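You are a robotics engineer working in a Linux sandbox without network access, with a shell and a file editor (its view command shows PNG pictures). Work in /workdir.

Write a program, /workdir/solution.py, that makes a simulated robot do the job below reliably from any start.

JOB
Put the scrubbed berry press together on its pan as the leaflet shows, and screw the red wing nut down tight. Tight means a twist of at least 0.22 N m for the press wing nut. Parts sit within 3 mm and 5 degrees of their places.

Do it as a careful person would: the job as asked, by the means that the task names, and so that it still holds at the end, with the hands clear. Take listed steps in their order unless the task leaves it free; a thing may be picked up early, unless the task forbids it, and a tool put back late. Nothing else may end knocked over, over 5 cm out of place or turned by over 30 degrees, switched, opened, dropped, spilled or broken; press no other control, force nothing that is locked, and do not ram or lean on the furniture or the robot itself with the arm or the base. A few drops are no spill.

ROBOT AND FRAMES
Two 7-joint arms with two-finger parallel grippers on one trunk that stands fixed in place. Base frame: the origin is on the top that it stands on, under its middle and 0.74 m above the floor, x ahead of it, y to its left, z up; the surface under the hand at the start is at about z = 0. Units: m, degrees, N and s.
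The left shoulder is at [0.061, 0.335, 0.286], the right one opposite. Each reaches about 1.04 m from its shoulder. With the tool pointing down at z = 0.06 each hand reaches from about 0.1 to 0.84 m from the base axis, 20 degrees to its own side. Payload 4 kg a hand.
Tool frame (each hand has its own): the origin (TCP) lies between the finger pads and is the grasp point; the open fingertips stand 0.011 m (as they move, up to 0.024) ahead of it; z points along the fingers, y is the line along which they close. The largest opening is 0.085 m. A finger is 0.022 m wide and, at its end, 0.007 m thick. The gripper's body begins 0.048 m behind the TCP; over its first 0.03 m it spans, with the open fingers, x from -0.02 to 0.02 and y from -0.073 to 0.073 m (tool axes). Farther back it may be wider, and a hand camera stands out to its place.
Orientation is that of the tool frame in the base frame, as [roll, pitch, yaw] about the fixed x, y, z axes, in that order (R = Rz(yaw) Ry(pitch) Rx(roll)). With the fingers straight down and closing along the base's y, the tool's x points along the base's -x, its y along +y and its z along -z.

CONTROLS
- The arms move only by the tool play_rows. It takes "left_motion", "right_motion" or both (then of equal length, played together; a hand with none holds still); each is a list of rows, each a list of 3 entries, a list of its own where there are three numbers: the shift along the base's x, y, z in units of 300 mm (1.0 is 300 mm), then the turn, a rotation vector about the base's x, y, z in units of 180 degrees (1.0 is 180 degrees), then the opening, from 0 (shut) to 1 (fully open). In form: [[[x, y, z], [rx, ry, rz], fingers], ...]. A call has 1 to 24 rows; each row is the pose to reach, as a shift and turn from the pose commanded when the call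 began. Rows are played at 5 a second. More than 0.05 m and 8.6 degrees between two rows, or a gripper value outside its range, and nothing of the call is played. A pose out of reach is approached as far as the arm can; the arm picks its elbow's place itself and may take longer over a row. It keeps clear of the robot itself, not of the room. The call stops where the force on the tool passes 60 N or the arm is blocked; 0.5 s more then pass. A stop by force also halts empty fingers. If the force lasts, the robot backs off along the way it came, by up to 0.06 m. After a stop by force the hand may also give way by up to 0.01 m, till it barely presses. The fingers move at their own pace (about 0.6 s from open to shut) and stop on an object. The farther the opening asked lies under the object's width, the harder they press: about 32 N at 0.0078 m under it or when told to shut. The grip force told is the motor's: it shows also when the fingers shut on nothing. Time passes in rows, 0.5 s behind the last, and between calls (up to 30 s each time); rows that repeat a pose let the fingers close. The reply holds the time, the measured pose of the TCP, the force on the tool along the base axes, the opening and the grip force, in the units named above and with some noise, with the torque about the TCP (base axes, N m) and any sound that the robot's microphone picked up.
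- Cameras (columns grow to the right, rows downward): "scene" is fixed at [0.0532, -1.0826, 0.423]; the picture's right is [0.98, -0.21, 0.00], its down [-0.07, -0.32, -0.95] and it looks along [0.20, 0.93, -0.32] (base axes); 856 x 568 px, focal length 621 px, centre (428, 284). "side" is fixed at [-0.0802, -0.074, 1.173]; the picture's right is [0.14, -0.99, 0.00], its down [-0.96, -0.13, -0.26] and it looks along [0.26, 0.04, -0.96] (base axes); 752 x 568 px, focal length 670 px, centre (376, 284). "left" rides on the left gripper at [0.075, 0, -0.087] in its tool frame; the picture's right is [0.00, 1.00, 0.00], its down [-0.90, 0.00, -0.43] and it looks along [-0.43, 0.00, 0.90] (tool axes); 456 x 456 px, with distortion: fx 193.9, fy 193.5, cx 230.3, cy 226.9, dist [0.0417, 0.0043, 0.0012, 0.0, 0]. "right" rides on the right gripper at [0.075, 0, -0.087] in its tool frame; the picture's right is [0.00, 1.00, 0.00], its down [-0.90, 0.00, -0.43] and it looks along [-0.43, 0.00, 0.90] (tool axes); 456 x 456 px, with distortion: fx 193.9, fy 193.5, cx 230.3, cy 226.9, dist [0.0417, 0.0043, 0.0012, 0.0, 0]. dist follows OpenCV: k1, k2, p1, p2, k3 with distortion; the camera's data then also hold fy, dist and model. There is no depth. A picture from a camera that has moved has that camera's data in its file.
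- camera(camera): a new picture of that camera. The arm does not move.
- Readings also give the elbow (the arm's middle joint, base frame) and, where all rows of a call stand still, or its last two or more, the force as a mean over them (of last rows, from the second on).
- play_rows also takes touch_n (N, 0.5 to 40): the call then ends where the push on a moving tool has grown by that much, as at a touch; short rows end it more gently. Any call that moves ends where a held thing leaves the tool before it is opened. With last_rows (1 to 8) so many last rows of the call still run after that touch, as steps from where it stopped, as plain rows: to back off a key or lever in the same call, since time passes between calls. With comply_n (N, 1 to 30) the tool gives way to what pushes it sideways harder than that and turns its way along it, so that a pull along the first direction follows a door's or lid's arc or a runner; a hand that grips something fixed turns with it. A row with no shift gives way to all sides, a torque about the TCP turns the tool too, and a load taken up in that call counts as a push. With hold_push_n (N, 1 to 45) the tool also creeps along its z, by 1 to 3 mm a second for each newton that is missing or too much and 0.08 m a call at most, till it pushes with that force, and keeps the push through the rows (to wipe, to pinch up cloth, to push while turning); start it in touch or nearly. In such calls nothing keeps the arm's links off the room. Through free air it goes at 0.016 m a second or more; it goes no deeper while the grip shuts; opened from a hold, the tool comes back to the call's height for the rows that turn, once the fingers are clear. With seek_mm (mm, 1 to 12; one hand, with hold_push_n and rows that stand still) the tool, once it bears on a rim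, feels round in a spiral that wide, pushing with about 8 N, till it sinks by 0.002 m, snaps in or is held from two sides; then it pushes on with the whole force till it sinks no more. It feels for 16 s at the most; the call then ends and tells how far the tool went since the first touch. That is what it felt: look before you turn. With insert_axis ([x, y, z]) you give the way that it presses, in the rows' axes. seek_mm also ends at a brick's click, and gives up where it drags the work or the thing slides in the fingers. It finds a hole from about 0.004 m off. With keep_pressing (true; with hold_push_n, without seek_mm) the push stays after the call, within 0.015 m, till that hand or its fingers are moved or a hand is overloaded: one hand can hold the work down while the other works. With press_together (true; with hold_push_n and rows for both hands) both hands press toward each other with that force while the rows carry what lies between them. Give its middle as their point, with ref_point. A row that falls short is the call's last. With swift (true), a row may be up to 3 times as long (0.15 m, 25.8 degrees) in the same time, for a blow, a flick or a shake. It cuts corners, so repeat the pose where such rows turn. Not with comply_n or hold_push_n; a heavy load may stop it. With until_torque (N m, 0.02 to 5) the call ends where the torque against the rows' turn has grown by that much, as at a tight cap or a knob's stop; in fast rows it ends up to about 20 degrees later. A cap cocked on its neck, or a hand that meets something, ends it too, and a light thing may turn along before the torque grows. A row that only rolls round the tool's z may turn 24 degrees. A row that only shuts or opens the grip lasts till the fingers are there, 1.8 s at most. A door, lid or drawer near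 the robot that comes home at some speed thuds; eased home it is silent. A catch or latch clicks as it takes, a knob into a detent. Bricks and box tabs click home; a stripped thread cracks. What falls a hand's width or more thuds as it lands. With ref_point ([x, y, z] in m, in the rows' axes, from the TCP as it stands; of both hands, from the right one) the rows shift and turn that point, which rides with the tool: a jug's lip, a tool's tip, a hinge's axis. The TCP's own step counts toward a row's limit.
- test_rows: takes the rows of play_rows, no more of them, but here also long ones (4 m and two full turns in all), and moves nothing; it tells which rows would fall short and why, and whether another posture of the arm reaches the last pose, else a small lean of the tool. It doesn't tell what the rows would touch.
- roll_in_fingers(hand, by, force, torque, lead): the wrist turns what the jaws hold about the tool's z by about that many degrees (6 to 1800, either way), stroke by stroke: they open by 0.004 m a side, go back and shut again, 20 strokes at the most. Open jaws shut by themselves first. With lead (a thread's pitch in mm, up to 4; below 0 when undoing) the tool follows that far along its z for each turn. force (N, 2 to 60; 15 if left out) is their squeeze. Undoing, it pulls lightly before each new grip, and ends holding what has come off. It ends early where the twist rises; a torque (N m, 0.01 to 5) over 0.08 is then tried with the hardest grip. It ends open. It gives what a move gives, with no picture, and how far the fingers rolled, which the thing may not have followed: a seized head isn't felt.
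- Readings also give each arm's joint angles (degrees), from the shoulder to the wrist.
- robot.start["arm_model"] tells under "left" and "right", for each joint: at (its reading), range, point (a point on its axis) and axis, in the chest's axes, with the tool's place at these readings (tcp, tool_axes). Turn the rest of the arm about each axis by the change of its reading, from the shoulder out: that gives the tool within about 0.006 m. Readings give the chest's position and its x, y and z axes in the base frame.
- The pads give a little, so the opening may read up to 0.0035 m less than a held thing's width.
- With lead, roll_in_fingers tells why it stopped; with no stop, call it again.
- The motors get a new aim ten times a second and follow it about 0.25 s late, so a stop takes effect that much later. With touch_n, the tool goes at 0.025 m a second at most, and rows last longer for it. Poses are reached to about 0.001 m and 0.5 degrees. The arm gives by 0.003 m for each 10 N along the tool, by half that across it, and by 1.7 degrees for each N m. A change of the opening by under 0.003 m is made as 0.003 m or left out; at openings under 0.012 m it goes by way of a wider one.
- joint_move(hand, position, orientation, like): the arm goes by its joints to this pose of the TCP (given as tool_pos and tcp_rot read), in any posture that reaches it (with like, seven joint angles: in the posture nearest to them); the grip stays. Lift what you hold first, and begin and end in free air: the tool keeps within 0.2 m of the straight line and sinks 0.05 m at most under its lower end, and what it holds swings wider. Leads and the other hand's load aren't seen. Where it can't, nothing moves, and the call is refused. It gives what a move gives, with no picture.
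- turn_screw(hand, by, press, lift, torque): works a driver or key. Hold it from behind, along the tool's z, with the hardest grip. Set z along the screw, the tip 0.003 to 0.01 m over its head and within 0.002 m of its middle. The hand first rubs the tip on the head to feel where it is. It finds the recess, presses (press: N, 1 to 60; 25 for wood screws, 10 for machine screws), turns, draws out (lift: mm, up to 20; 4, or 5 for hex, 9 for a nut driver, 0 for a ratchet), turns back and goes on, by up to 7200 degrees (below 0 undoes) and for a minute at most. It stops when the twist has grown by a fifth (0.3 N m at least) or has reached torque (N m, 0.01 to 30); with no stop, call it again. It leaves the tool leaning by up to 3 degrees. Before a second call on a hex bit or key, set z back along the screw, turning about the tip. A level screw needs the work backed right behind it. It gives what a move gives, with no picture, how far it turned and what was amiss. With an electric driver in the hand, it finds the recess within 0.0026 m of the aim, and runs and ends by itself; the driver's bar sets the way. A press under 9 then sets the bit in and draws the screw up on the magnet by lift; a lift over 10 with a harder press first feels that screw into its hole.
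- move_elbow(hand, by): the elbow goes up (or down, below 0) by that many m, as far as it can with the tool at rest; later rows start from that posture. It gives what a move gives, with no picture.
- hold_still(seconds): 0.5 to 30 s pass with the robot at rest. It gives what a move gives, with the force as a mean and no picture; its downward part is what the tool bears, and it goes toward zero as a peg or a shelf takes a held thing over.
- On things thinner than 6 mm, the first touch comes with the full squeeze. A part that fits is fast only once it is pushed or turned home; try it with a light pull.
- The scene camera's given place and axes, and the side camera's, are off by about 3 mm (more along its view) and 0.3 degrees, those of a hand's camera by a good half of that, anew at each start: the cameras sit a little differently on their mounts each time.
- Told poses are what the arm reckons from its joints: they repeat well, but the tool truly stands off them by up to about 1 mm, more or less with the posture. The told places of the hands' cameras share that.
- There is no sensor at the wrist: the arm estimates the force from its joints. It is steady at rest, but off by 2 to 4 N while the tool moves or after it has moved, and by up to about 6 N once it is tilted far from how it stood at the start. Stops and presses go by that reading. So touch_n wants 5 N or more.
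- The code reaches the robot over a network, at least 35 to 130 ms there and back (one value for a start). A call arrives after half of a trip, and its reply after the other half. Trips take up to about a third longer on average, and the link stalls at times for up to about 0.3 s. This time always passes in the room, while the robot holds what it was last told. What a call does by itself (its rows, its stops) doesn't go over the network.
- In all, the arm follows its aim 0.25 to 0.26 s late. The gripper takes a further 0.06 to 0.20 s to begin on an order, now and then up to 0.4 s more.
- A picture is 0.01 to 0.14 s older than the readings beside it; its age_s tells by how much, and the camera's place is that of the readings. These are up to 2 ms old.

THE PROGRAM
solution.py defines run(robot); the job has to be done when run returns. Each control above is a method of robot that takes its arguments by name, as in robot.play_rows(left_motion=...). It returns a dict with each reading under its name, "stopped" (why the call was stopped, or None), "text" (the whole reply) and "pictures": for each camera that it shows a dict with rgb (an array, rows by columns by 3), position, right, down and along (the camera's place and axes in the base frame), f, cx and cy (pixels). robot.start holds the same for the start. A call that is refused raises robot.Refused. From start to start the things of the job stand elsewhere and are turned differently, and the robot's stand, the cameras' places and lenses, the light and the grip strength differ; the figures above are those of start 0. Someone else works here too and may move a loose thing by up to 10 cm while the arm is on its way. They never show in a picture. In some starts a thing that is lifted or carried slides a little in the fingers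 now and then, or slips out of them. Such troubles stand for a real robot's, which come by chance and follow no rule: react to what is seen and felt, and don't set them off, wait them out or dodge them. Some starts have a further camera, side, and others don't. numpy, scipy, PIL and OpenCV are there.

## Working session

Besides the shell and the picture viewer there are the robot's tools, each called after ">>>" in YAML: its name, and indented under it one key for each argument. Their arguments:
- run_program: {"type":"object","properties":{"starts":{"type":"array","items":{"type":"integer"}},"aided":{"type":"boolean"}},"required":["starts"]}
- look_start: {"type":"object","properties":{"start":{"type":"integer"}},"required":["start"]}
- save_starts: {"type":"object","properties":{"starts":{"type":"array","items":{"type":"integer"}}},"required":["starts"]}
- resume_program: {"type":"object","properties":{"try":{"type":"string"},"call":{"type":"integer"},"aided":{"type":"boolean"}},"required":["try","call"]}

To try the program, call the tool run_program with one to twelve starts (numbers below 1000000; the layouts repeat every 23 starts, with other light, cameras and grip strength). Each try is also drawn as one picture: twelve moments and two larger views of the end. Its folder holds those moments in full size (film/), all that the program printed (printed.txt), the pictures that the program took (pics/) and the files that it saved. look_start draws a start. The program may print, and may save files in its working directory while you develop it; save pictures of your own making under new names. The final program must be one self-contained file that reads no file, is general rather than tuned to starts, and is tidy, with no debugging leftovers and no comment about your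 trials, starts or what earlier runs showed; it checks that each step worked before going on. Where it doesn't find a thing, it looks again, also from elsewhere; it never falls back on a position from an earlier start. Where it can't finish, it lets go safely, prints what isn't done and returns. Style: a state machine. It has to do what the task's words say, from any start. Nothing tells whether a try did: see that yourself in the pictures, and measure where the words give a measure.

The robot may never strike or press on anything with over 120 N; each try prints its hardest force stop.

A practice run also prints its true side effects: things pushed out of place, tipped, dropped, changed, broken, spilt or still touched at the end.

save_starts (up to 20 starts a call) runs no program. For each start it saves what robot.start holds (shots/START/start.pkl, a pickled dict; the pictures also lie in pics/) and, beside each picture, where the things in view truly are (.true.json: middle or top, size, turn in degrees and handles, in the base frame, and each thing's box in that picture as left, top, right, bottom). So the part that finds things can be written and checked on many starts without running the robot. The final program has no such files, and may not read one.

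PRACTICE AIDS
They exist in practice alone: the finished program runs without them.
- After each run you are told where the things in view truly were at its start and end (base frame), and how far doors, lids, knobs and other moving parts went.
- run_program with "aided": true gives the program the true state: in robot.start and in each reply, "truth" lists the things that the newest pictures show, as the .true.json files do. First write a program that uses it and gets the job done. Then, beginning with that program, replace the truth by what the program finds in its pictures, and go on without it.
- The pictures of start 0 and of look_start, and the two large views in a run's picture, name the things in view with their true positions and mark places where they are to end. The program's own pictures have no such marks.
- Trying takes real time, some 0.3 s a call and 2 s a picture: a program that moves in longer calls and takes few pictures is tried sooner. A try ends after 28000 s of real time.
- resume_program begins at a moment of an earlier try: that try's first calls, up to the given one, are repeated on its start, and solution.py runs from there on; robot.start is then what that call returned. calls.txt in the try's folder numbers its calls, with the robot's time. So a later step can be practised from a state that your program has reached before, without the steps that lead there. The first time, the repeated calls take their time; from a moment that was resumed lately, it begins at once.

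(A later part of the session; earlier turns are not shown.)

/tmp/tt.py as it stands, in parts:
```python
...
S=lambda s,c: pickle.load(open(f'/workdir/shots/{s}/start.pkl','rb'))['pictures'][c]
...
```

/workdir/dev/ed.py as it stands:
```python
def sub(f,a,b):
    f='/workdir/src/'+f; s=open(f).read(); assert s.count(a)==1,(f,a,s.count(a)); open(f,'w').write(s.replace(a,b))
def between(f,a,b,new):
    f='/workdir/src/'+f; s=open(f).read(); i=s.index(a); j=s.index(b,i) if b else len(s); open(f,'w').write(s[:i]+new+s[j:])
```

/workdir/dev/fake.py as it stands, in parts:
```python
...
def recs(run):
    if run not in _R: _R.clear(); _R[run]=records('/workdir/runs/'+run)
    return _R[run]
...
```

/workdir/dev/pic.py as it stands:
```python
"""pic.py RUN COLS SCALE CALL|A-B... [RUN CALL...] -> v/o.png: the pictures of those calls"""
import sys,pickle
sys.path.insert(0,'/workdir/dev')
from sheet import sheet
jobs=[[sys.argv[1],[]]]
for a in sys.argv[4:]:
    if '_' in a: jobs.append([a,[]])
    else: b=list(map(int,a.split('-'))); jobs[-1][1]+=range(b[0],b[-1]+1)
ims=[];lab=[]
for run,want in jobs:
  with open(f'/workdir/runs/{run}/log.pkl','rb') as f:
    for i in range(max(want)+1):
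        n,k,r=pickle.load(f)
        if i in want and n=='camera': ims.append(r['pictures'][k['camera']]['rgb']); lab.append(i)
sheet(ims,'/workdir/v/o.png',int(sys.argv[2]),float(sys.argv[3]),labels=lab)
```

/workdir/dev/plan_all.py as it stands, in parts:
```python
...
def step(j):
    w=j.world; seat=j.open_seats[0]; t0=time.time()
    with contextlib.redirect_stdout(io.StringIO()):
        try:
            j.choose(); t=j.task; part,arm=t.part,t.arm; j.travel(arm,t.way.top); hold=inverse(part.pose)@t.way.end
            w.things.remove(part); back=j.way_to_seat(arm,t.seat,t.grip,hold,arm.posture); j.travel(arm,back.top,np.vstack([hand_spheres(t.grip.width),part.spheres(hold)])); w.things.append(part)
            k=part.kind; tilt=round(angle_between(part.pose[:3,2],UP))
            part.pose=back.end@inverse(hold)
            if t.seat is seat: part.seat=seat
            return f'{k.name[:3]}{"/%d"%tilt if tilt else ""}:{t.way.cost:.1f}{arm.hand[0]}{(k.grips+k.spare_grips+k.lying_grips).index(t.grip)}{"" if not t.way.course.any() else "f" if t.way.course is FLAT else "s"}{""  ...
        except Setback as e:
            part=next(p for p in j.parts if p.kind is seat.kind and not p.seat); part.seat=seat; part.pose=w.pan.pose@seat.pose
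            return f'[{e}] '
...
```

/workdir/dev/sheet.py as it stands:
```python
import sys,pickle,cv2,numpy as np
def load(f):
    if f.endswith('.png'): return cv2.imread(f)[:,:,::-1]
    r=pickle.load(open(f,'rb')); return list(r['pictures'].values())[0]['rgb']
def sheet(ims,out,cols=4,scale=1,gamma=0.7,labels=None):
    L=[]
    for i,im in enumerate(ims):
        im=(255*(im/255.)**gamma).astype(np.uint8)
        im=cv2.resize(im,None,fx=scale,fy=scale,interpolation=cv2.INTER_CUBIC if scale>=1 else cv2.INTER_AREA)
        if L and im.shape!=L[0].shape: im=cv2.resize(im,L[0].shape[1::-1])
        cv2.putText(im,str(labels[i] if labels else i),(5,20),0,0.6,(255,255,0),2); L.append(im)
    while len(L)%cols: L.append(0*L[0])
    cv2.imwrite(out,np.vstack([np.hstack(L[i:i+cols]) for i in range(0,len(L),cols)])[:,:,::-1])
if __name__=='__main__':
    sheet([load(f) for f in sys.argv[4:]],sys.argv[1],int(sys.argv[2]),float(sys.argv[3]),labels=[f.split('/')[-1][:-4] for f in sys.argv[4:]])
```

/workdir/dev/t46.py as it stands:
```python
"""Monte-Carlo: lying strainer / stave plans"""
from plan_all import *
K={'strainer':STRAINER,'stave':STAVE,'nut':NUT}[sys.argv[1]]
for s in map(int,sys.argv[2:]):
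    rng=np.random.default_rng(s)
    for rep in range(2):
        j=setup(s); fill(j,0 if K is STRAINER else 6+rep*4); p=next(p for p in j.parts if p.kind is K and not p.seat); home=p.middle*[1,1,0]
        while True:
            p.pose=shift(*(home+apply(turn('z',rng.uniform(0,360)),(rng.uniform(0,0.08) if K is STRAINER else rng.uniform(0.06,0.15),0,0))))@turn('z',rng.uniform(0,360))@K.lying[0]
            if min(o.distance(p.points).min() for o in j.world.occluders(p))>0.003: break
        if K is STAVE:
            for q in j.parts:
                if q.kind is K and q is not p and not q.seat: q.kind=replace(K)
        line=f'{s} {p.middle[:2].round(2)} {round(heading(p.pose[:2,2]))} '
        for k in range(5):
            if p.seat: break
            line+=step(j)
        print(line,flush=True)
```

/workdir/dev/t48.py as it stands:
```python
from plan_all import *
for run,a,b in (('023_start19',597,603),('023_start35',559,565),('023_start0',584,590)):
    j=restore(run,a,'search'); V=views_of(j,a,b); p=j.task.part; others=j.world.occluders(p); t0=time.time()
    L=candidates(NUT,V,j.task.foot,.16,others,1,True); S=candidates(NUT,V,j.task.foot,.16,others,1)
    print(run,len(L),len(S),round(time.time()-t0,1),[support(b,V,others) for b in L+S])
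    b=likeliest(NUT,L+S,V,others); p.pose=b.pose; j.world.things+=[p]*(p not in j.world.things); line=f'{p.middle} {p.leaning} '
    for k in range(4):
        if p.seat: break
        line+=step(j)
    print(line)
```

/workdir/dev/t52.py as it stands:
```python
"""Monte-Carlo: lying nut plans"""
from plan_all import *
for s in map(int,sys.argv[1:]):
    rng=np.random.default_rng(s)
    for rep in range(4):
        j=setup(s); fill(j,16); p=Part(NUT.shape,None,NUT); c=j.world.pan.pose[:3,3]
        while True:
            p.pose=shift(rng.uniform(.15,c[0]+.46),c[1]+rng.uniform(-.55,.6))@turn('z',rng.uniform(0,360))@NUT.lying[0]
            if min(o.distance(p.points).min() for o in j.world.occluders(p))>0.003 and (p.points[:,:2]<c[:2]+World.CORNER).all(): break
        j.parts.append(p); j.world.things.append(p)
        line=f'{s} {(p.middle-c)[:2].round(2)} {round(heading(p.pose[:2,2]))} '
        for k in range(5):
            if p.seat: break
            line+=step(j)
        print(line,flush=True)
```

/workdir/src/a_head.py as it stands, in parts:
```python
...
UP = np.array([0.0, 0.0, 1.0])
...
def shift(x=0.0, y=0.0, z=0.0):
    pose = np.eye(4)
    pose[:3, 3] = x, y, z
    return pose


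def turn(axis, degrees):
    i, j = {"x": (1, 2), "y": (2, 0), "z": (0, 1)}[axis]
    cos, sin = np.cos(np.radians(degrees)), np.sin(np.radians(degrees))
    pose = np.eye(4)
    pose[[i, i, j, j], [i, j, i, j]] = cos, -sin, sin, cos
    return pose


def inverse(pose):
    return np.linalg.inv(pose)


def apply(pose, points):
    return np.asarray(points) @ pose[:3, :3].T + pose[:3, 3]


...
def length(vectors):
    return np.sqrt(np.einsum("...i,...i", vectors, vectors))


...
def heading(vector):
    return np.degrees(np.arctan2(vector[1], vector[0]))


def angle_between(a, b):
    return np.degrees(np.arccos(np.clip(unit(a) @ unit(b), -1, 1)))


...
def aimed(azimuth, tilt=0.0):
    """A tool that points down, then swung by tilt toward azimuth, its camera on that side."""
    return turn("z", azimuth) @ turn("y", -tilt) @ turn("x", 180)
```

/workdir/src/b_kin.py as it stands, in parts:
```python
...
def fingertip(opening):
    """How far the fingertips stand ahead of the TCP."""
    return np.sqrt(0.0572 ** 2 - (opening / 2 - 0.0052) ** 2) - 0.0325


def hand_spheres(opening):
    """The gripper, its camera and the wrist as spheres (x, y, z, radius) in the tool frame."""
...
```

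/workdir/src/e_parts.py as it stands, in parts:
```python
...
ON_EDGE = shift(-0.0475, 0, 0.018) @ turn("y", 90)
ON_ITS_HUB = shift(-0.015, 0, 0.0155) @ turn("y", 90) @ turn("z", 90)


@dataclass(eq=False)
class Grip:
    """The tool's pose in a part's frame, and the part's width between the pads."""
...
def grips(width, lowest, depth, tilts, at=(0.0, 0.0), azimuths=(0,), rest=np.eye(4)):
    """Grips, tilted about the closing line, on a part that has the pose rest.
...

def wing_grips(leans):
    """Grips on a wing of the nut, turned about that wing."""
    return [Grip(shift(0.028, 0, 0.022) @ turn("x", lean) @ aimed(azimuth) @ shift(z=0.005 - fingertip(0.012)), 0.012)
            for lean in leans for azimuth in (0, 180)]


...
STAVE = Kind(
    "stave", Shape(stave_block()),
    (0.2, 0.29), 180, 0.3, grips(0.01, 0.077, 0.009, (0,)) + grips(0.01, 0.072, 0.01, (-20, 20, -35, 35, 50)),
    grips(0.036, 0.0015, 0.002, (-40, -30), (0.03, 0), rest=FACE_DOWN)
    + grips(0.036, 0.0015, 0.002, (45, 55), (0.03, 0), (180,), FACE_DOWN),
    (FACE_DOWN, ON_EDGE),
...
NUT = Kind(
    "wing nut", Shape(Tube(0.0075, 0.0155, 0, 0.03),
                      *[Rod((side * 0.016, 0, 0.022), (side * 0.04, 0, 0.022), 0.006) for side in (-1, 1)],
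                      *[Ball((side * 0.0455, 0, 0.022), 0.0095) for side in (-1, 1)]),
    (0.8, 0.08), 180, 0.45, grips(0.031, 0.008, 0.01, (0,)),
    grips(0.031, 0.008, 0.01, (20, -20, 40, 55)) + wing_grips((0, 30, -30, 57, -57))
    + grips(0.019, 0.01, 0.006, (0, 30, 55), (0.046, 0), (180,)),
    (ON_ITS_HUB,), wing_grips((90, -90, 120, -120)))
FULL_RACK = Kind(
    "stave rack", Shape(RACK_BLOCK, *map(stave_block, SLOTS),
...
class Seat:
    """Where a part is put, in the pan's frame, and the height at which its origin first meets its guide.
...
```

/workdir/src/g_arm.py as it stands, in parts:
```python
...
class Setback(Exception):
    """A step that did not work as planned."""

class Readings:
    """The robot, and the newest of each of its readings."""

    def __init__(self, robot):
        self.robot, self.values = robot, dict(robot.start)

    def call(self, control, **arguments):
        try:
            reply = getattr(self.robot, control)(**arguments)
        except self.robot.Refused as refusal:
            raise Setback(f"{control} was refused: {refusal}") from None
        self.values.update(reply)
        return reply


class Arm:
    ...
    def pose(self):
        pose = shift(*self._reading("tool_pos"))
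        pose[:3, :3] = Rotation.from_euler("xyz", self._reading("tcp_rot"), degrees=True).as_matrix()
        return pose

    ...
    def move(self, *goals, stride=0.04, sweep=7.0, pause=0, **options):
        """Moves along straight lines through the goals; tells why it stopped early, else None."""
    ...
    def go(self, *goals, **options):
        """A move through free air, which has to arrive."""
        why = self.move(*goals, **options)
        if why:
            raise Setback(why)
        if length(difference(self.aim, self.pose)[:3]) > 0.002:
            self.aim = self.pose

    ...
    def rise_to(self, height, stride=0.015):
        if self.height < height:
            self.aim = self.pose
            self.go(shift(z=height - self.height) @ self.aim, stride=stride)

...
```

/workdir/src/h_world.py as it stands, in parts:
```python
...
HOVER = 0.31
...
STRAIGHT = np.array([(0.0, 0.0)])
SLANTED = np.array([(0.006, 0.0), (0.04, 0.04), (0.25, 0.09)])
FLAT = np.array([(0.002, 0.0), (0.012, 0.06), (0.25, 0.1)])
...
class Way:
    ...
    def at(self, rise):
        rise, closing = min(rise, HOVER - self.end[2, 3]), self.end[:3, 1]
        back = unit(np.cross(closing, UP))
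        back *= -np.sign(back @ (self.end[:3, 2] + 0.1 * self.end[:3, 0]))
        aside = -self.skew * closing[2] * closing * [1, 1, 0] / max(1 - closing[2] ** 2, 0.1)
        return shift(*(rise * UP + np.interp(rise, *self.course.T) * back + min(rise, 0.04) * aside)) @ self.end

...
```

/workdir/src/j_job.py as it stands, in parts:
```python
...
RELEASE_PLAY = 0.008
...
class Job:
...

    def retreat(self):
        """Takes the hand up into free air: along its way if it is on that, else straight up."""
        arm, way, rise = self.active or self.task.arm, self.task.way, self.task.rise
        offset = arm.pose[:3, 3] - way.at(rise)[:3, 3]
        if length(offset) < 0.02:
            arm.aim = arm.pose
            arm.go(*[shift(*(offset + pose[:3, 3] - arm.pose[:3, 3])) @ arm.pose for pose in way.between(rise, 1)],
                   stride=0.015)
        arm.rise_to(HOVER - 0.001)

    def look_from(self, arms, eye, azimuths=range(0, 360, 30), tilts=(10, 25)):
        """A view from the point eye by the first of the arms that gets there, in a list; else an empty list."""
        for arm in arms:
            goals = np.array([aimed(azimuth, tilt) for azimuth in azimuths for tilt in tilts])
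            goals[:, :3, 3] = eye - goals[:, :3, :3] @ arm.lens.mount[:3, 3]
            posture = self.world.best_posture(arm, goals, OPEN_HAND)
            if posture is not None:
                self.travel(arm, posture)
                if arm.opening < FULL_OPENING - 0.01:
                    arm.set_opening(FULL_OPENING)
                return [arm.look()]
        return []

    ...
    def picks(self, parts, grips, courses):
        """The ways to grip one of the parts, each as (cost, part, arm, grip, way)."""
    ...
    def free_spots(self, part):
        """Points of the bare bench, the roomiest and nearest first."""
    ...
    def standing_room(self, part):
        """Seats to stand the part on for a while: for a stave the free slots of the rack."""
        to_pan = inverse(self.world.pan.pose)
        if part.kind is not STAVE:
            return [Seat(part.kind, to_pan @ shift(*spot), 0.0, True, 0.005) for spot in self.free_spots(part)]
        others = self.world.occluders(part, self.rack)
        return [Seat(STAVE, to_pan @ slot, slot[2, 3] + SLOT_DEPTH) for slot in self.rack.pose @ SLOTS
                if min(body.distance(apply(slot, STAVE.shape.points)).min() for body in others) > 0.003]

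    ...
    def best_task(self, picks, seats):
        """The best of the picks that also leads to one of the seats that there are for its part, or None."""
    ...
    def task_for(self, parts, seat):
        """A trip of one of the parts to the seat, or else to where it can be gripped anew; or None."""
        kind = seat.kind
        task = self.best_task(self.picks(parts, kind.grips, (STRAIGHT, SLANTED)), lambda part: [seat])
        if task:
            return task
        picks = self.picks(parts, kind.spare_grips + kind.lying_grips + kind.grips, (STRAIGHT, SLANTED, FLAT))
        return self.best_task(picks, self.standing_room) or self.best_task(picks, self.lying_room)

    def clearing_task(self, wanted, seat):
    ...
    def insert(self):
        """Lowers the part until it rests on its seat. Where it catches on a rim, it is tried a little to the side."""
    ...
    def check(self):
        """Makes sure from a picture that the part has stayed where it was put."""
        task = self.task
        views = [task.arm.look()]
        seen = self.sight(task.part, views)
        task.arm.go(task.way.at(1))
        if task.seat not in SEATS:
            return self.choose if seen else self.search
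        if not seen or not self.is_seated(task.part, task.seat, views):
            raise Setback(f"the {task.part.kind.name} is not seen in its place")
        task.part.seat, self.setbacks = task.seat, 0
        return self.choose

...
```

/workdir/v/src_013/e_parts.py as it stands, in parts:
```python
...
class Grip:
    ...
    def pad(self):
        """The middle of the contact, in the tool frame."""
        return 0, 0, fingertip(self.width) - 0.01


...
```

```bash
cd /workdir; grep -E "   #(7[3-9]|8[0-8]) " runs/024_start35/printed.txt | cut -c1-190; python3 dev/pic.py 024_start35 4 1 74-96
```

```text
   #73 181.6s(301) play_ r 7  [0.6078, -0.1615, 0.0732] [-123.0, 0.1, 0.2] F [1.3, -0.1, -3.9] T [0.42, -0.19, 0.17] w 0.012 24.5 q [-34, 72, -49, 81, -13, 48, 19]   
   #74 camera {'camera': 'right'} 
   #75 183.5s(304) play_ r 5  [0.6065, -0.1632, 0.0503] [-123.1, -0.1, -0.5] F [0.9, 0.2, -2.5] T [0.45, -0.39, 0.1] w 0.012 25.0 q [-35, 75, -50, 82, -11, 46, 20]   
   #76 184.9s(306) play_ r 4  [0.6064, -0.1621, 0.0503] [-123.1, -0.7, -0.5] F [0.5, 0.1, -3.0] T [0.37, -0.33, 0.09] w 0.012 25.1 q [-35, 75, -50, 82, -11, 45, 20]   
   #77 186.4s(308) play_ r 4  [0.6064, -0.1632, 0.0505] [-122.8, -0.2, -0.5] F [2.1, 1.0, -3.4] T [0.35, -0.29, 0.18] w 0.012 25.5 q [-35, 76, -50, 82, -11, 46, 20]   
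   #78 camera {'camera': 'right'} 
   #79 188.1s(311) play_ r 4  [0.6066, -0.1617, 0.0406] [-122.8, -0.2, -0.5] F [2.2, 0.7, -4.1] T [0.49, -0.21, 0.17] w 0.012 25.1 q [-35, 76, -50, 81, -11, 45, 21]   
   #80 189.5s(313) play_ r 4  [0.6063, -0.1623, 0.0403] [-123.4, -0.4, -0.5] F [1.1, -1.0, -4.5] T [0.72, -0.28, 0.12] w 0.012 24.2 q [-34, 76, -49, 82, -11, 45, 20]   
   #81 192.2s(316) play_ r 10 {'touch_n': 7.0} [0.6064, -0.1623, 0.0321] [-123.3, -0.4, -0.5] F [0.1, -0.1, -1.7] T [0.69, -0.24, 0.06] w 0.012 25.0 q [-34, 77, -49, 81, -11, 44, 21] stopped
   #82 193.8s(319) play_ r 4 {'touch_n': 7.0} [0.6064, -0.1624, 0.0321] [-123.3, -0.4, -0.5] F [0.1, 0.2, -1.4] T [0.61, -0.28, 0.13] w 0.012 24.7 q [-34, 77, -49, 81, -11, 44, 21] stopped i
   #83 195.4s(321) play_ r 3  [0.6064, -0.1622, 0.0313] [-123.4, -0.5, -0.5] F [0.4, 0.0, -4.6] T [0.63, -0.27, 0.16] w 0.0199 0.2 q [-34, 77, -49, 82, -11, 44, 21]   
   #84 197.6s(324) play_ r 8  [0.6064, -0.2236, 0.0718] [-123.4, -0.5, -0.6] F [0.3, 0.6, -5.4] T [0.67, -0.32, -0.08] w 0.0199 0.0 q [-40, 73, -49, 79, -11, 53, 21]   
   #85 198.7s(325) play_ r 2  [0.6058, -0.223, 0.1011] [-123.5, -0.6, -0.5] F [1.3, 0.3, -4.0] T [0.44, -0.18, 0.07] w 0.0415 0.0 q [-40, 70, -50, 80, -12, 54, 19]   
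   #86 camera {'camera': 'right'} 
   #87 200.7s(329) play_ r 6  [0.605, -0.1618, 0.3091] [-123.3, -0.6, -0.6] F [1.0, -0.9, -5.1] T [0.55, -0.29, 0.13] w 0.0415 0.1 q [-36, 51, -56, 75, -18, 65, 3]   
   #88 204.0s(333) joint r 0 {'like': [-1, 38, -50, 76, 32, 69, -19]} [0.5643, -0.0812, 0.2535] [179.9, -10.2, 30.0] F [-1.6, -1.1, -3.1] T [0.16, -0.37, 0.01] w 0.042 0.0 q [0, 37, -47, 77,
```

View /workdir/v/o.png

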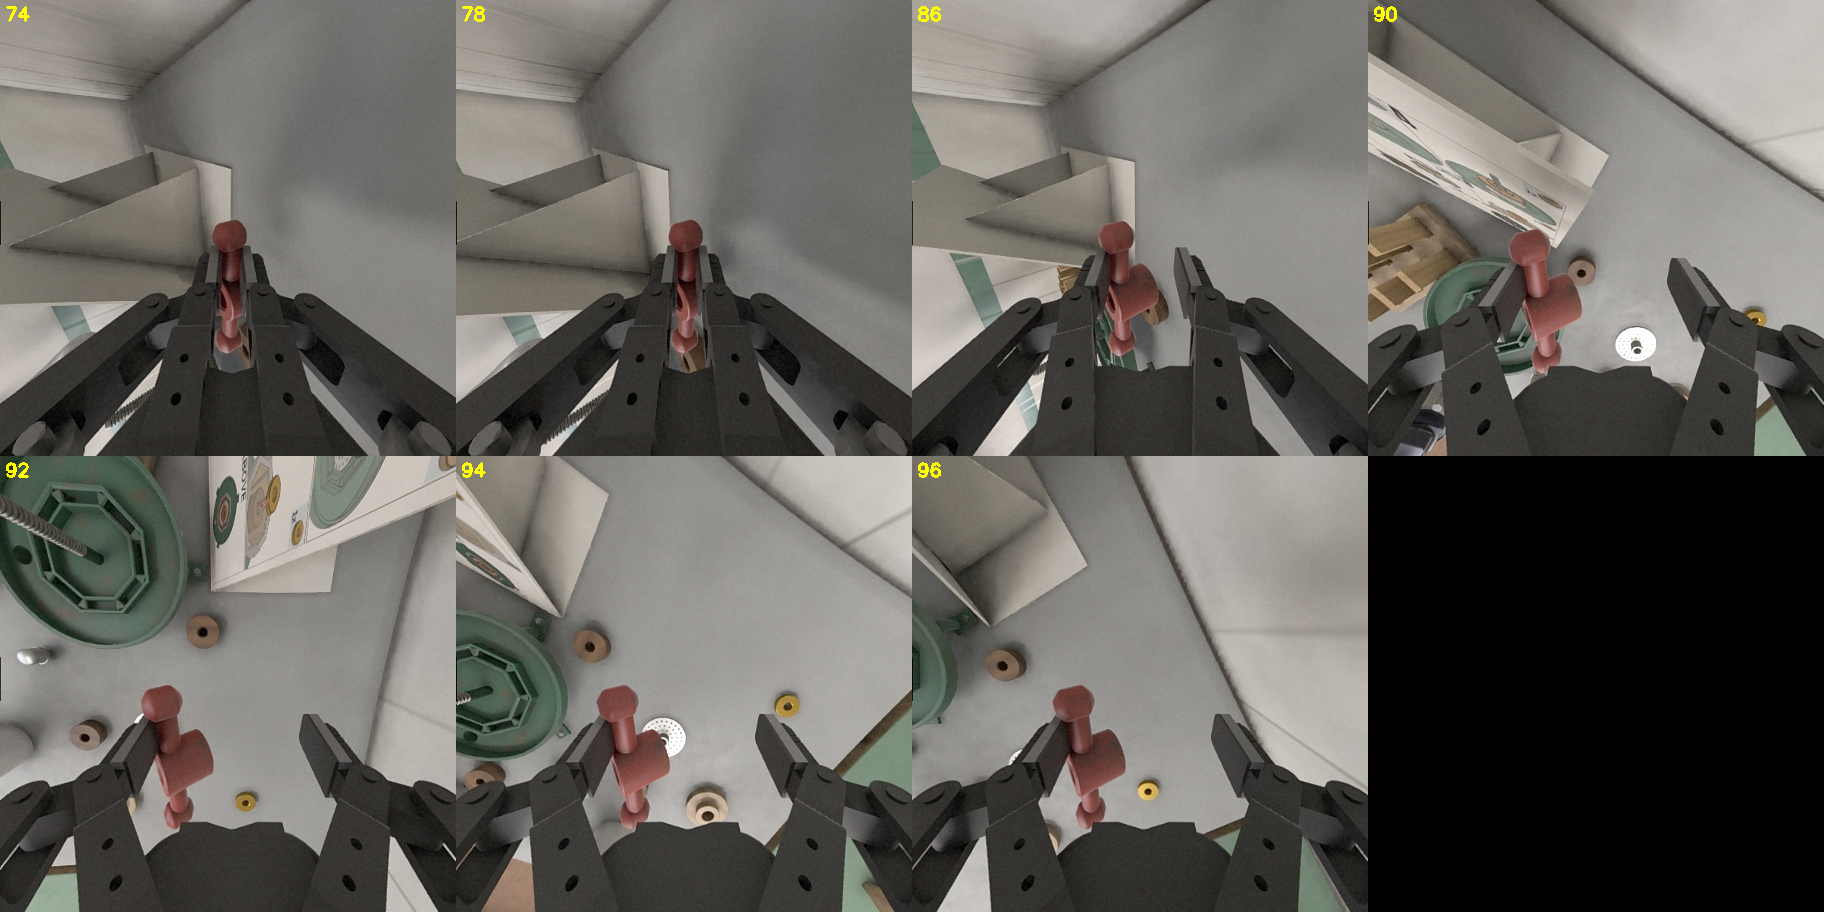

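```bash
cd /workdir/dev; cat > t56.py <<'E'
from fake import *
from PIL import Image
ims=[]
for run,calls,c in (('024_start35',(65,67,86,90),((228,240),(228,270),(215,285),(170,300))),('023_start14',(77,84,88,93),((228,300),)*4),('024_start12',(234,236,242,252),((228,260),)*4)):
    R=recs(run)
    for n,(x,y) in zip(calls,c):
        while R[n][0]!='camera': n+=1
        im=R[n][2]['pictures'][R[n][1]['camera']]['rgb']; h=90 if run[2]=='4' else 150
        ims.append(cv2.resize(np.pad(im,((200,200),(200,200),(0,0)))[y+200-h-(h>90)*60:y+200+h-(h>90)*60,x+200-h:x+200+h],(450,450),interpolation=cv2.INTER_CUBIC))
o=np.vstack([np.hstack(ims[i:i+4]) for i in range(0,12,4)]); Image.fromarray(o).save('/workdir/v/o.png')
E
python3 t56.py
```

```text
(no output)
```

View /workdir/v/o.png

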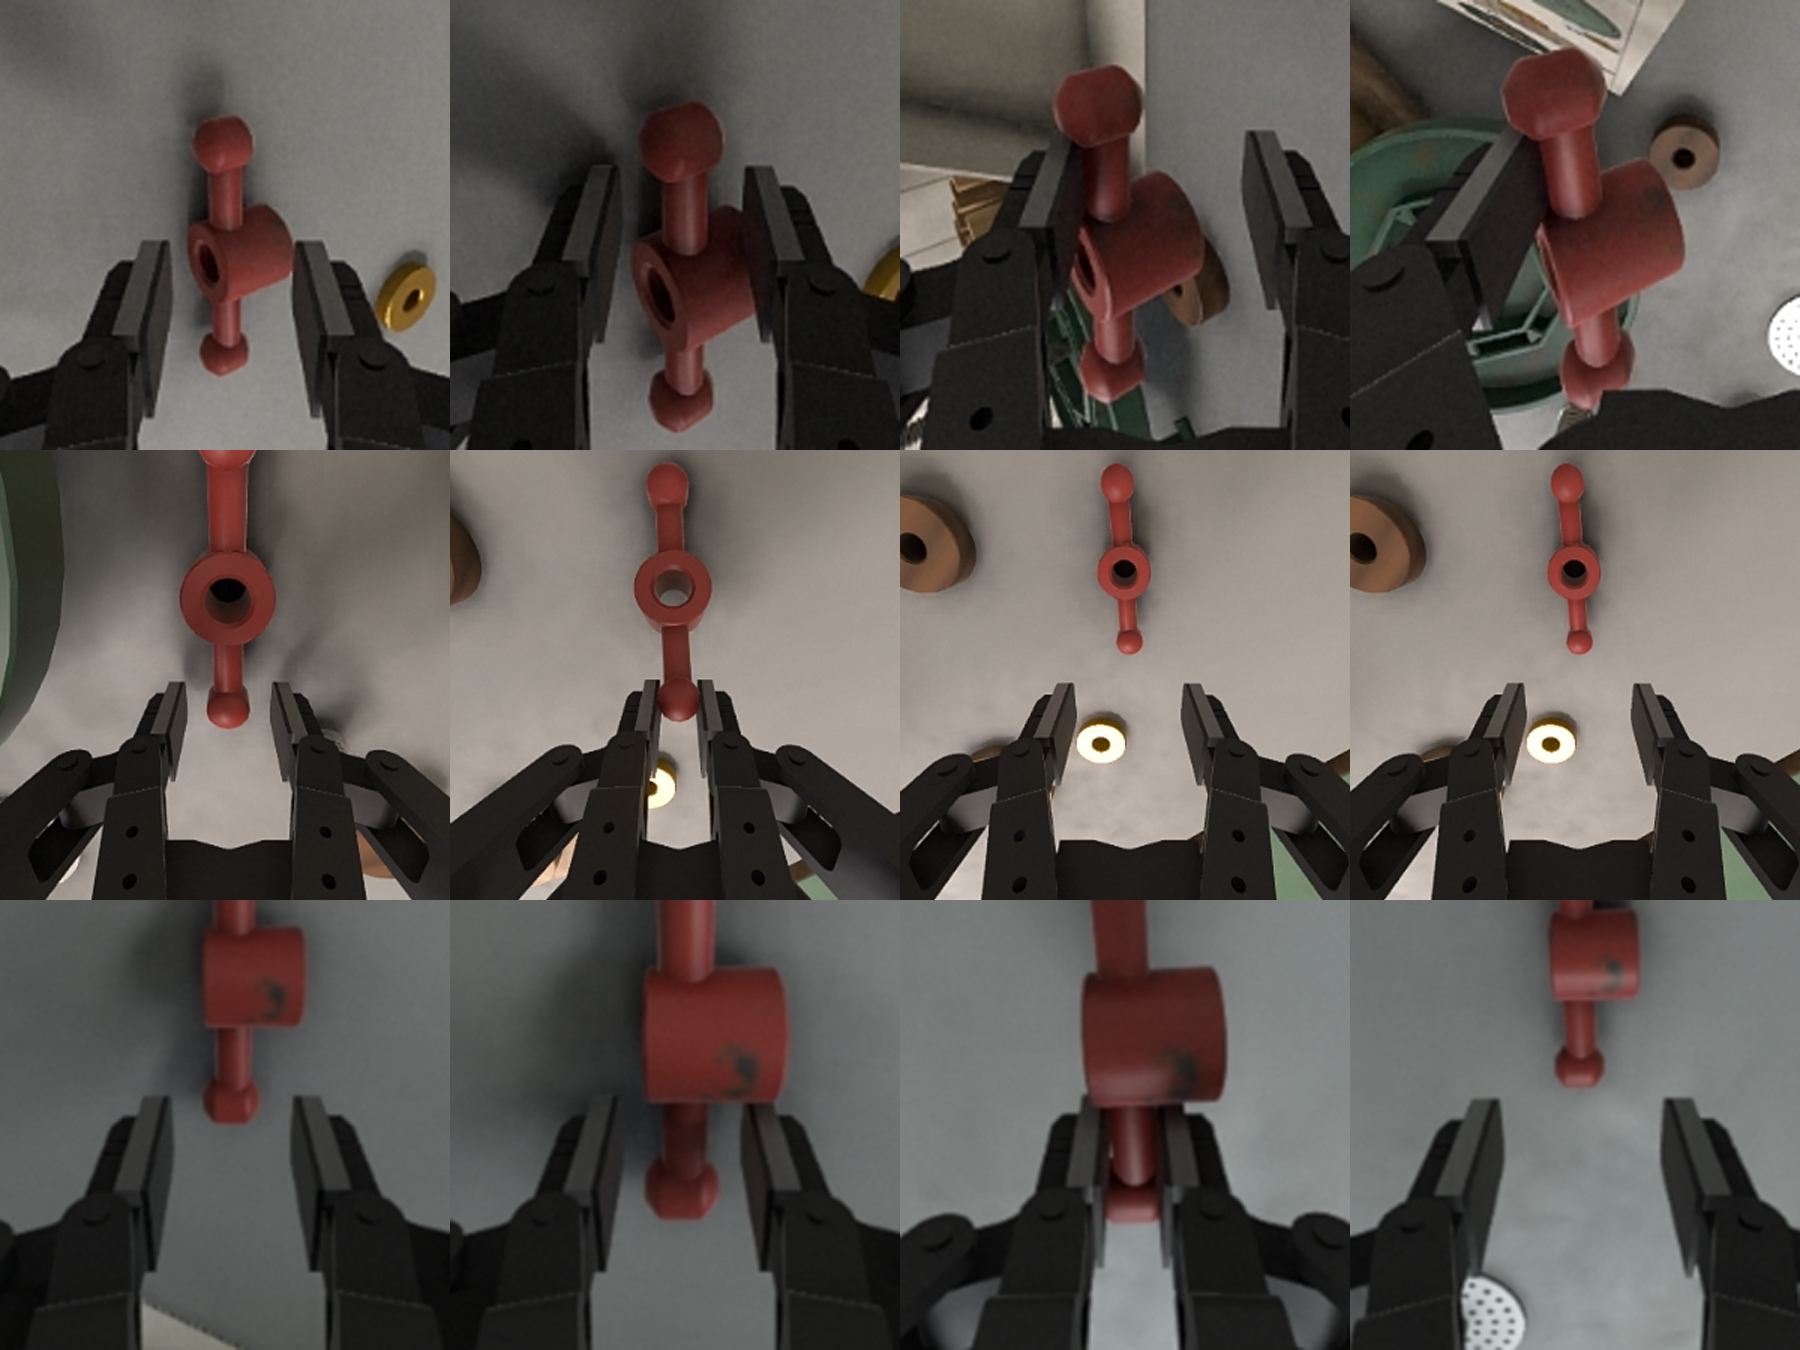

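```bash
cd /workdir/dev; cat > /tmp/e1.py <<'E'
import sys; sys.path.insert(0,'/workdir/dev')
from ed import *
between('e_parts.py','def wing_grips','@dataclass(eq=False)\nclass Kind:','')
sub('e_parts.py','''ON_ITS_HUB = shift(-0.015, 0, 0.0155) @ turn("y", 90) @ turn("z", 90)
''','''ON_ITS_HUB = shift(-0.015, 0, 0.0155) @ turn("y", 90) @ turn("z", 90)
# Let go on the rim of its hub like this, the nut tips onto its foot.
ON_ITS_RIM = turn("x", 30) @ shift(y=0.0155)
''')
between('e_parts.py','''    grips(0.031, 0.008, 0.01, (20, -20, 40, 55))''','FULL_RACK =','''    grips(0.031, 0.008, 0.01, (20, -20, 40, 55)) + grips(0.012, 0.015, 0.007, (0,), (0.0265, 0), (0, 180))
    + grips(0.019, 0.01, 0.006, (0, 30, 55), (0.046, 0), (180,)),
    (ON_ITS_HUB,),
    grips(0.03, 0.022, 0.005, (0, 20, -20, 40), (0, 0), (90, -90), ON_ITS_HUB)
    + [Grip(shift(0.0455, 0, 0.022) @ turn("x", lean) @ aimed(azimuth) @ shift(z=0.006 - fingertip(0.021)), 0.021)
       for lean in (60, -60, 90, -90, 120, -120) for azimuth in (0, 180)])
''')
sub('j_job.py','''        to_pan = inverse(self.world.pan.pose)
        if part.kind is not STAVE:
''','''        to_pan = inverse(self.world.pan.pose)
        if part.kind is NUT and not part.upright:
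            return [Seat(NUT, to_pan @ shift(*spot) @ turn("z", angle) @ ON_ITS_RIM, 0.0, short=0.002)
                    for spot in self.free_spots(part) for angle in range(0, 360, 45)]
        if part.kind is not STAVE:
''')
sub('j_job.py','return self.choose if seen else self.search','return self.choose if seen and not task.part.leaning else self.search')
sub('g_arm.py','''class Readings:''','''class OutOfReach(Setback):
    """A move that the arm could not follow to its end."""


class Readings:''')
sub('g_arm.py','''        why = self.move(*goals, **options)
        if why:
            raise Setback(why)
''','''        why = self.move(*goals, **options)
        if why:
            raise (OutOfReach if "out of reach" in why else Setback)(why)
''')
between('j_job.py','    def retreat(self):','    def look_from','''    def retreat(self):
        """Takes the hand up into free air, as far as the arm goes: along its way if it is on that, else straight up."""
        arm, way, rise = self.active or self.task.arm, self.task.way, self.task.rise
        offset = arm.pose[:3, 3] - way.at(rise)[:3, 3]
        with suppress(OutOfReach):
            if length(offset) < 0.02:
                arm.aim = arm.pose
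                arm.go(*[shift(*(offset + pose[:3, 3] - arm.pose[:3, 3])) @ arm.pose for pose in way.between(rise, 1)],
                       stride=0.015)
            arm.rise_to(HOVER - 0.001)

''')
E
python3 /tmp/e1.py; cat > t57.py <<'E'
from common import *
for g in NUT.lying_grips[:2]:
  for th in (25,28,30,33):
    for t in NUT.turns:
        T=turn('x',th)@shift(y=.0155)@t@g.pose; S=hand_spheres(g.width+RELEASE_PLAY); c=apply(T,S[:,:3]); gap=c[:,2]-1.3*S[:,3]+.002
        print(th,round(angle_between(T[:3,2],-UP)),T[:3,3],round(gap.min()*1e3,1),S[gap.argmin()]) if gap.min()>-.02 else 0
E
python3 t57.py; python3 t48.py; (python3 t52.py 0 2 4 6 8 > /tmp/a.txt & python3 t52.py 1 3 5 7 9 > /tmp/b.txt; wait); cat /tmp/a.txt /tmp/b.txt
```

```text
25 65 [-0.      0.0352  0.033 ] -5.2 [-0.007 -0.044 -0.024  0.008]
28 62 [-0.      0.0334  0.0348] -1.2 [-0.007 -0.044 -0.024  0.008]
30 60 [-0.      0.0322  0.0359] 1.3 [-0.004 -0.026  0.01   0.007]
33 57 [-0.      0.0303  0.0376] 3.2 [-0.004 -0.026  0.01   0.007]
25 65 [-0.      0.0352  0.033 ] -5.2 [-0.007  0.044 -0.024  0.008]
28 62 [-0.      0.0334  0.0348] -1.2 [-0.007  0.044 -0.024  0.008]
30 60 [-0.      0.0322  0.0359] 1.3 [-0.004  0.026  0.01   0.007]
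33 57 [-0.      0.0303  0.0376] 3.2 [-0.004  0.026  0.01   0.007]
023_start19 1 0 3.8 [(np.float64(0.7231975647547296), 461)]
[ 0.5298 -0.3862  0.0155] False win/90:0.5r22[LAY] win/30:1.0r0 
023_start35 1 0 4.0 [(np.float64(0.745990867051341), 606)]
[ 0.714  -0.22    0.0155] False [no grip on the wing nut] 
023_start0 1 0 3.9 [(np.float64(0.7073073826693209), 526)]
[ 0.5548 -0.4953  0.0155] False win/90:0.5r25[LAY] win/30:0.9r0 
0 [-0.15  0.38] -31 win/90:0.7r20[LAY] win/30:1.1l0 
0 [0.21 0.29] -164 win/90:0.6l10[LAY] win/30:0.5l19[LAY] win/30:0.6l20[LAY] win/30:0.6l18[LAY] win/30:0.6l21[LAY] 
0 [0.42 0.39] 1 [no grip on the wing nut] 
0 [ 0.37 -0.51] -97 win/90:0.6r12[LAY] win/30:0.7r0 
2 [-0.   -0.21] -67 win/90:0.6l24[LAY] win/30:1.2l3[LAY] win/30:0.8r0 
2 [-0.05 -0.49] 99 win/90:0.8l18[LAY] win/30:0.7r0 
2 [0.23 0.56] -114 win/90:0.8l21[LAY] win/30:1.2l0s 
2 [ 0.08 -0.33] 125 win/90:0.6l22[LAY] win/30:0.7l3[LAY] win/30:0.8r0 
4 [-0.12  0.15] 136 [no grip on the wing nut] 
4 [ 0.34 -0.35] -46 win/90:0.6r23[LAY] win/30:0.8r0 
4 [0.17 0.49] 172 win/90:0.6l25[LAY] win/30:1.0l1[LAY] win/30:0.6l2[LAY] win/30:0.7l1[LAY] win/30:1.3l0 
4 [0.1  0.36] -6 win/90:0.7l24[LAY] win/30:0.6l21[LAY] win/30:0.9l1[LAY] win/30:1.3l0 
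6 [ 0.17 -0.15] 133 win/90:1.6r21f[LAY] win/30:0.8r0 
6 [ 0.26 -0.17] -115 win/90:0.7r20[LAY] win/30:1.9r0s 
6 [-0.09 -0.49] -54 win/90:0.8r20[LAY] win/30:0.8l1[LAY] win/30:0.9l0s 
6 [-0.16  0.57] -62 [no grip on the wing nut] 
8 [0.33 0.45] 141 win/90:0.6l24[LAY] win/30:0.6l18[LAY] win/30:0.8r0 
8 [ 0.11 -0.12] 39 win/90:0.9r23f[LAY] win/30:0.8r0 
8 [ 0.13 -0.27] 93 win/90:0.6r22[LAY] win/30:0.7r0 
8 [-0.05 -0.33] -67 win/90:0.9r20[LAY] win/30:0.7r0 
1 [0.15 0.54] 52 win/90:0.9l15[LAY] win/30:0.7l18[LAY] win/30:0.7l19[LAY] win/30:0.5l20[LAY] win/30:0.6l21[LAY] 
1 [ 0.43 -0.19] 152 [no grip on the wing nut] 
1 [0.04 0.36] 109 win/90:0.7l15[LAY] win/30:0.6l22[LAY] win/30:1.6l0s 
1 [ 0.12 -0.4 ] 145 win/90:0.7r13[LAY] win/30:0.8l0 
3 [-0.11 -0.28] -72 win/90:1.2r20[LAY] win/30:1.2r0 
3 [ 0.2  -0.44] 156 win/90:0.6r25[LAY] win/30:0.7r0 
3 [ 0.13 -0.37] -96 win/90:0.7r20[LAY] win/30:1.0r0 
3 [0.1  0.12] -94 win/90:0.6r25[LAY] win/30:0.5r21[LAY] win/30:0.5r18[LAY] win/30:0.9r0 
5 [0.34 0.38] -174 win/90:0.7l22[LAY] win/30:2.3l0 
5 [ 0.01 -0.49] 138 win/90:0.8r15[LAY] win/30:0.8r0 
5 [ 0.09 -0.5 ] 18 win/90:0.7r15[LAY] win/30:0.8r0 
5 [0.11 0.57] -37 win/90:0.9l19f[LAY] win/30:0.5l20[LAY] win/30:1.1l1[LAY] win/30:0.7l0 
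7 [0.23 0.48] -81 win/90:0.6l18[LAY] win/30:0.6l19[LAY] win/30:0.7l20[LAY] win/30:0.7l21[LAY] win/30:0.9r4[LAY] 
7 [-0.02 -0.21] -46 win/90:0.7r20[LAY] win/30:0.7r0 
7 [-0.16  0.39] -73 win/90:1.0r21[LAY] win/30:0.6r25[LAY] win/30:0.7r0 
7 [ 0.13 -0.2 ] 100 win/90:0.7r19[LAY] win/30:0.7r0 
9 [ 0.38 -0.22] -143 win/90:0.7r20[LAY] win/30:0.8r0 
9 [0.37 0.51] 10 [no grip on the wing nut] 
9 [-0.16  0.41] -6 win/90:1.0r19f[LAY] win/30:1.4l1[LAY] win/30:0.7l2[LAY] win/30:0.7l0 
9 [ 0.33 -0.19] -106 win/90:0.6r19[LAY] win/30:0.7r0 
```

```bash
cd /workdir/dev; (python3 t46.py stave 0 3 5 8 11 14 > /tmp/a0.txt & python3 t46.py strainer 0 3 5 8 11 14 > /tmp/b0.txt; wait); cat > /tmp/e1.py <<'E'
import sys; sys.path.insert(0,'/workdir/dev')
from ed import *
between('e_parts.py','''    grips(0.031, 0.008, 0.01, (20, -20, 40, 55))''','FULL_RACK =','''    grips(0.031, 0.008, 0.01, (20, -20, 40, 55)) + grips(0.012, 0.015, 0.007, (0,), (0.0265, 0), (0, 180))
    + grips(0.019, 0.01, 0.006, (0, 30, 55), (0.046, 0), (180,))
    + grips(0.03, 0.022, 0.005, (0, 20, -20), (0, 0), (90, -90), ON_ITS_HUB),
    (ON_ITS_HUB,),
    grips(0.031, 0.0095, 0.006, (0, 20, 40), (-0.013, 0), (180,), ON_ITS_HUB)
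    + [grip for side in (-1, 1) for grip in grips(0.021, 0.008, 0.006, (0, 35), (0.007, side * 0.046), (side * 90,), ON_ITS_HUB)])
''')
sub('j_job.py','''        picks = self.picks(parts, kind.spare_grips + kind.lying_grips + kind.grips, (STRAIGHT, SLANTED, FLAT))
        return self.best_task(picks, self.standing_room) or self.best_task(picks, self.lying_room)
''','''        picks = self.picks(parts, kind.spare_grips + kind.grips, courses)
        return (self.best_task(picks, self.standing_room)
                or self.best_task(picks + self.picks(parts, kind.lying_grips, courses), self.lying_room))
''')
sub('j_job.py','''        kind = seat.kind
        task = self.best_task(self.picks(parts, kind.grips, (STRAIGHT, SLANTED)), lambda part: [seat])
''','''        kind, courses = seat.kind, (STRAIGHT, SLANTED, FLAT)
        task = self.best_task(self.picks(parts, kind.grips, courses[:2]), lambda part: [seat])
''')
s=open('/workdir/dev/plan_all.py').read()
s=s.replace("            if t.seat is seat: part.seat=seat\n","            if t.seat is seat: part.seat=seat\n            if k is NUT and part.leaning: part.pose=shift(*part.pose[:2,3])@turn('z',heading(part.pose[:2,0]))\n")
open('/workdir/dev/plan_all.py','w').write(s)
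E
python3 /tmp/e1.py; (python3 t46.py stave 0 3 5 8 11 14 > /tmp/a1.txt & python3 t46.py strainer 0 3 5 8 11 14 > /tmp/b1.txt; wait); paste -d'\n' /tmp/a0.txt /tmp/a1.txt /tmp/b0.txt /tmp/b1.txt | cut -c1-150
```

```text
0 [0.1  0.06] -164 sta:0.7r0[ASIDE] sta/90:1.7r16s[LAY] sta/90:0.7l10[LAY] sta/90:0.9l9[ASIDE] sta:0.6l1 
0 [0.1  0.06] -164 sta:0.7r0[ASIDE] sta/90:1.7r16s[LAY] sta/90:0.7l10[LAY] sta/90:0.9l9[ASIDE] sta:0.6l1 
0 [ 0.1  -0.13] 15 str/96:0.9l8[LAY] str/96:1.0l5 
0 [ 0.1  -0.13] 15 str/96:0.9l9[LAY] str/96:1.0l5 
0 [0.12 0.01] -1 sta/90:1.2r13s[ASIDE] sta:0.6r0 
0 [0.12 0.01] -1 sta/90:1.2r13s[LAY] sta/90:0.8r6[ASIDE] sta:0.6r0 
0 [ 0.18 -0.11] -31 [no grip on the strainer] 
0 [ 0.18 -0.11] -31 [no grip on the strainer] 
3 [0.25 0.19] -96 sta/90:1.2r17[ASIDE] sta:0.7r0 
3 [0.25 0.19] -96 sta/90:2.0r8[ASIDE] sta:0.7r0 
3 [ 0.46 -0.3 ] -72 str/96:0.9r5 
3 [ 0.46 -0.3 ] -72 str/96:0.9r5 
3 [0.24 0.17] -94 sta/90:1.2r13[ASIDE] sta:0.7r0 
3 [0.24 0.17] -94 sta/90:0.8r11[LAY] sta/90:1.0r7[ASIDE] sta:0.7r0 
3 [ 0.43 -0.31] 156 str/96:0.7l6[ASIDE] str:0.6r0 
3 [ 0.43 -0.31] 156 str/96:0.7l6[ASIDE] str:0.6r0 
5 [0.2  0.37] -37 sta/90:0.8r17[LAY] sta/90:0.6r6[LAY] sta/90:0.6r7[LAY] sta/90:0.6r6[LAY] sta/90:0.6r8[LAY] 
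5 [0.2  0.37] -37 sta/90:0.8r13[LAY] sta/90:0.6r7[LAY] sta/90:0.6r6[LAY] sta/90:0.6r6[LAY] sta/90:0.9r10[LAY] 
5 [ 0.5 -0. ] -174 str/96:0.8r8[LAY] str/96:0.9r5 
5 [ 0.5 -0. ] -174 str/96:0.8r9[LAY] str/96:1.2r5 
5 [0.39 0.17] 177 [no grip on the stave] 
5 [0.39 0.17] 177 [no grip on the stave] 
5 [0.49 0.03] 177 str/96:0.7r9[LAY] str/96:1.2r5 
5 [0.49 0.03] 177 str/96:0.7r9[LAY] str/96:1.2r5 
8 [0.04 0.18] -32 sta/90:0.8r21[LAY] sta/90:0.9r9[ASIDE] sta:1.3r1 
8 [0.04 0.18] -32 sta/90:1.3r10[LAY] sta/90:0.9r9[ASIDE] sta:1.3r1 
8 [ 0.22 -0.22] 141 str/96:0.8l6[ASIDE] str:1.4l1s 
8 [ 0.22 -0.22] 141 str/96:0.8l6[ASIDE] str:1.4l1s 
8 [0.05 0.26] 163 [no grip on the stave] 
8 [0.05 0.26] 163 [no grip on the stave] 
8 [ 0.17 -0.14] 39 str/96:0.9l9[LAY] str/96:0.6l8[LAY] str/96:0.7l6[ASIDE] str:0.8l0 
8 [ 0.17 -0.14] 39 str/96:0.9l9[LAY] str/96:0.7l10[LAY](8s) str/96:0.6l12[LAY] str/96:0.7l6[ASIDE] str:0.7l0 
11 [0.17 0.2 ] 174 sta/90:0.9r10[LAY] sta/90:1.0r9[ASIDE] sta:0.8r1 
11 [0.17 0.2 ] 174 sta/90:0.9r10[LAY] sta/90:1.0r9[ASIDE] sta:0.8r1 
11 [ 0.48 -0.11] -143 str/96:0.9l8[LAY] str/96:0.8l4 
11 [ 0.48 -0.11] -143 str/96:0.9l8[LAY] str/96:0.8l4 
11 [0.09 0.12] 85 sta/90:1.2r14[LAY] sta/90:0.7r6[ASIDE] sta:0.7r0 
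11 [0.09 0.12] 85 sta/90:1.2r14[LAY] sta/90:0.7r6[ASIDE] sta:0.7r0 
11 [ 0.46 -0.14] -26 str/96:0.9r10[LAY] str/96:0.6r8[LAY] str/96:0.5r6[ASIDE] str:0.6r0 
11 [ 0.46 -0.14] -26 str/96:0.9r10[LAY] str/96:0.6r9[LAY] str/96:0.6r6[ASIDE] str:0.6r0 
14 [-0.01  0.18] 23 sta/90:1.0r19[LAY] sta/90:0.9r9[ASIDE] sta:1.0r1 
14 [-0.01  0.18] 23 sta/90:1.3r11[LAY] sta/90:0.6r10[LAY] sta/90:0.7r9[ASIDE] sta:1.0r1 
14 [ 0.34 -0.24] 23 str/96:1.0r6[ASIDE] str:0.6r0 
14 [ 0.34 -0.24] 23 str/96:1.0r6[ASIDE] str:0.6r0 
14 [0.03 0.07] 144 [no grip on the stave] 
14 [0.03 0.07] 144 [no grip on the stave] 
14 [ 0.36 -0.26] 144 str/96:0.8l6[ASIDE] str:0.6r0 
14 [ 0.36 -0.26] 144 str/96:0.8l6[ASIDE] str:0.6r0 
```

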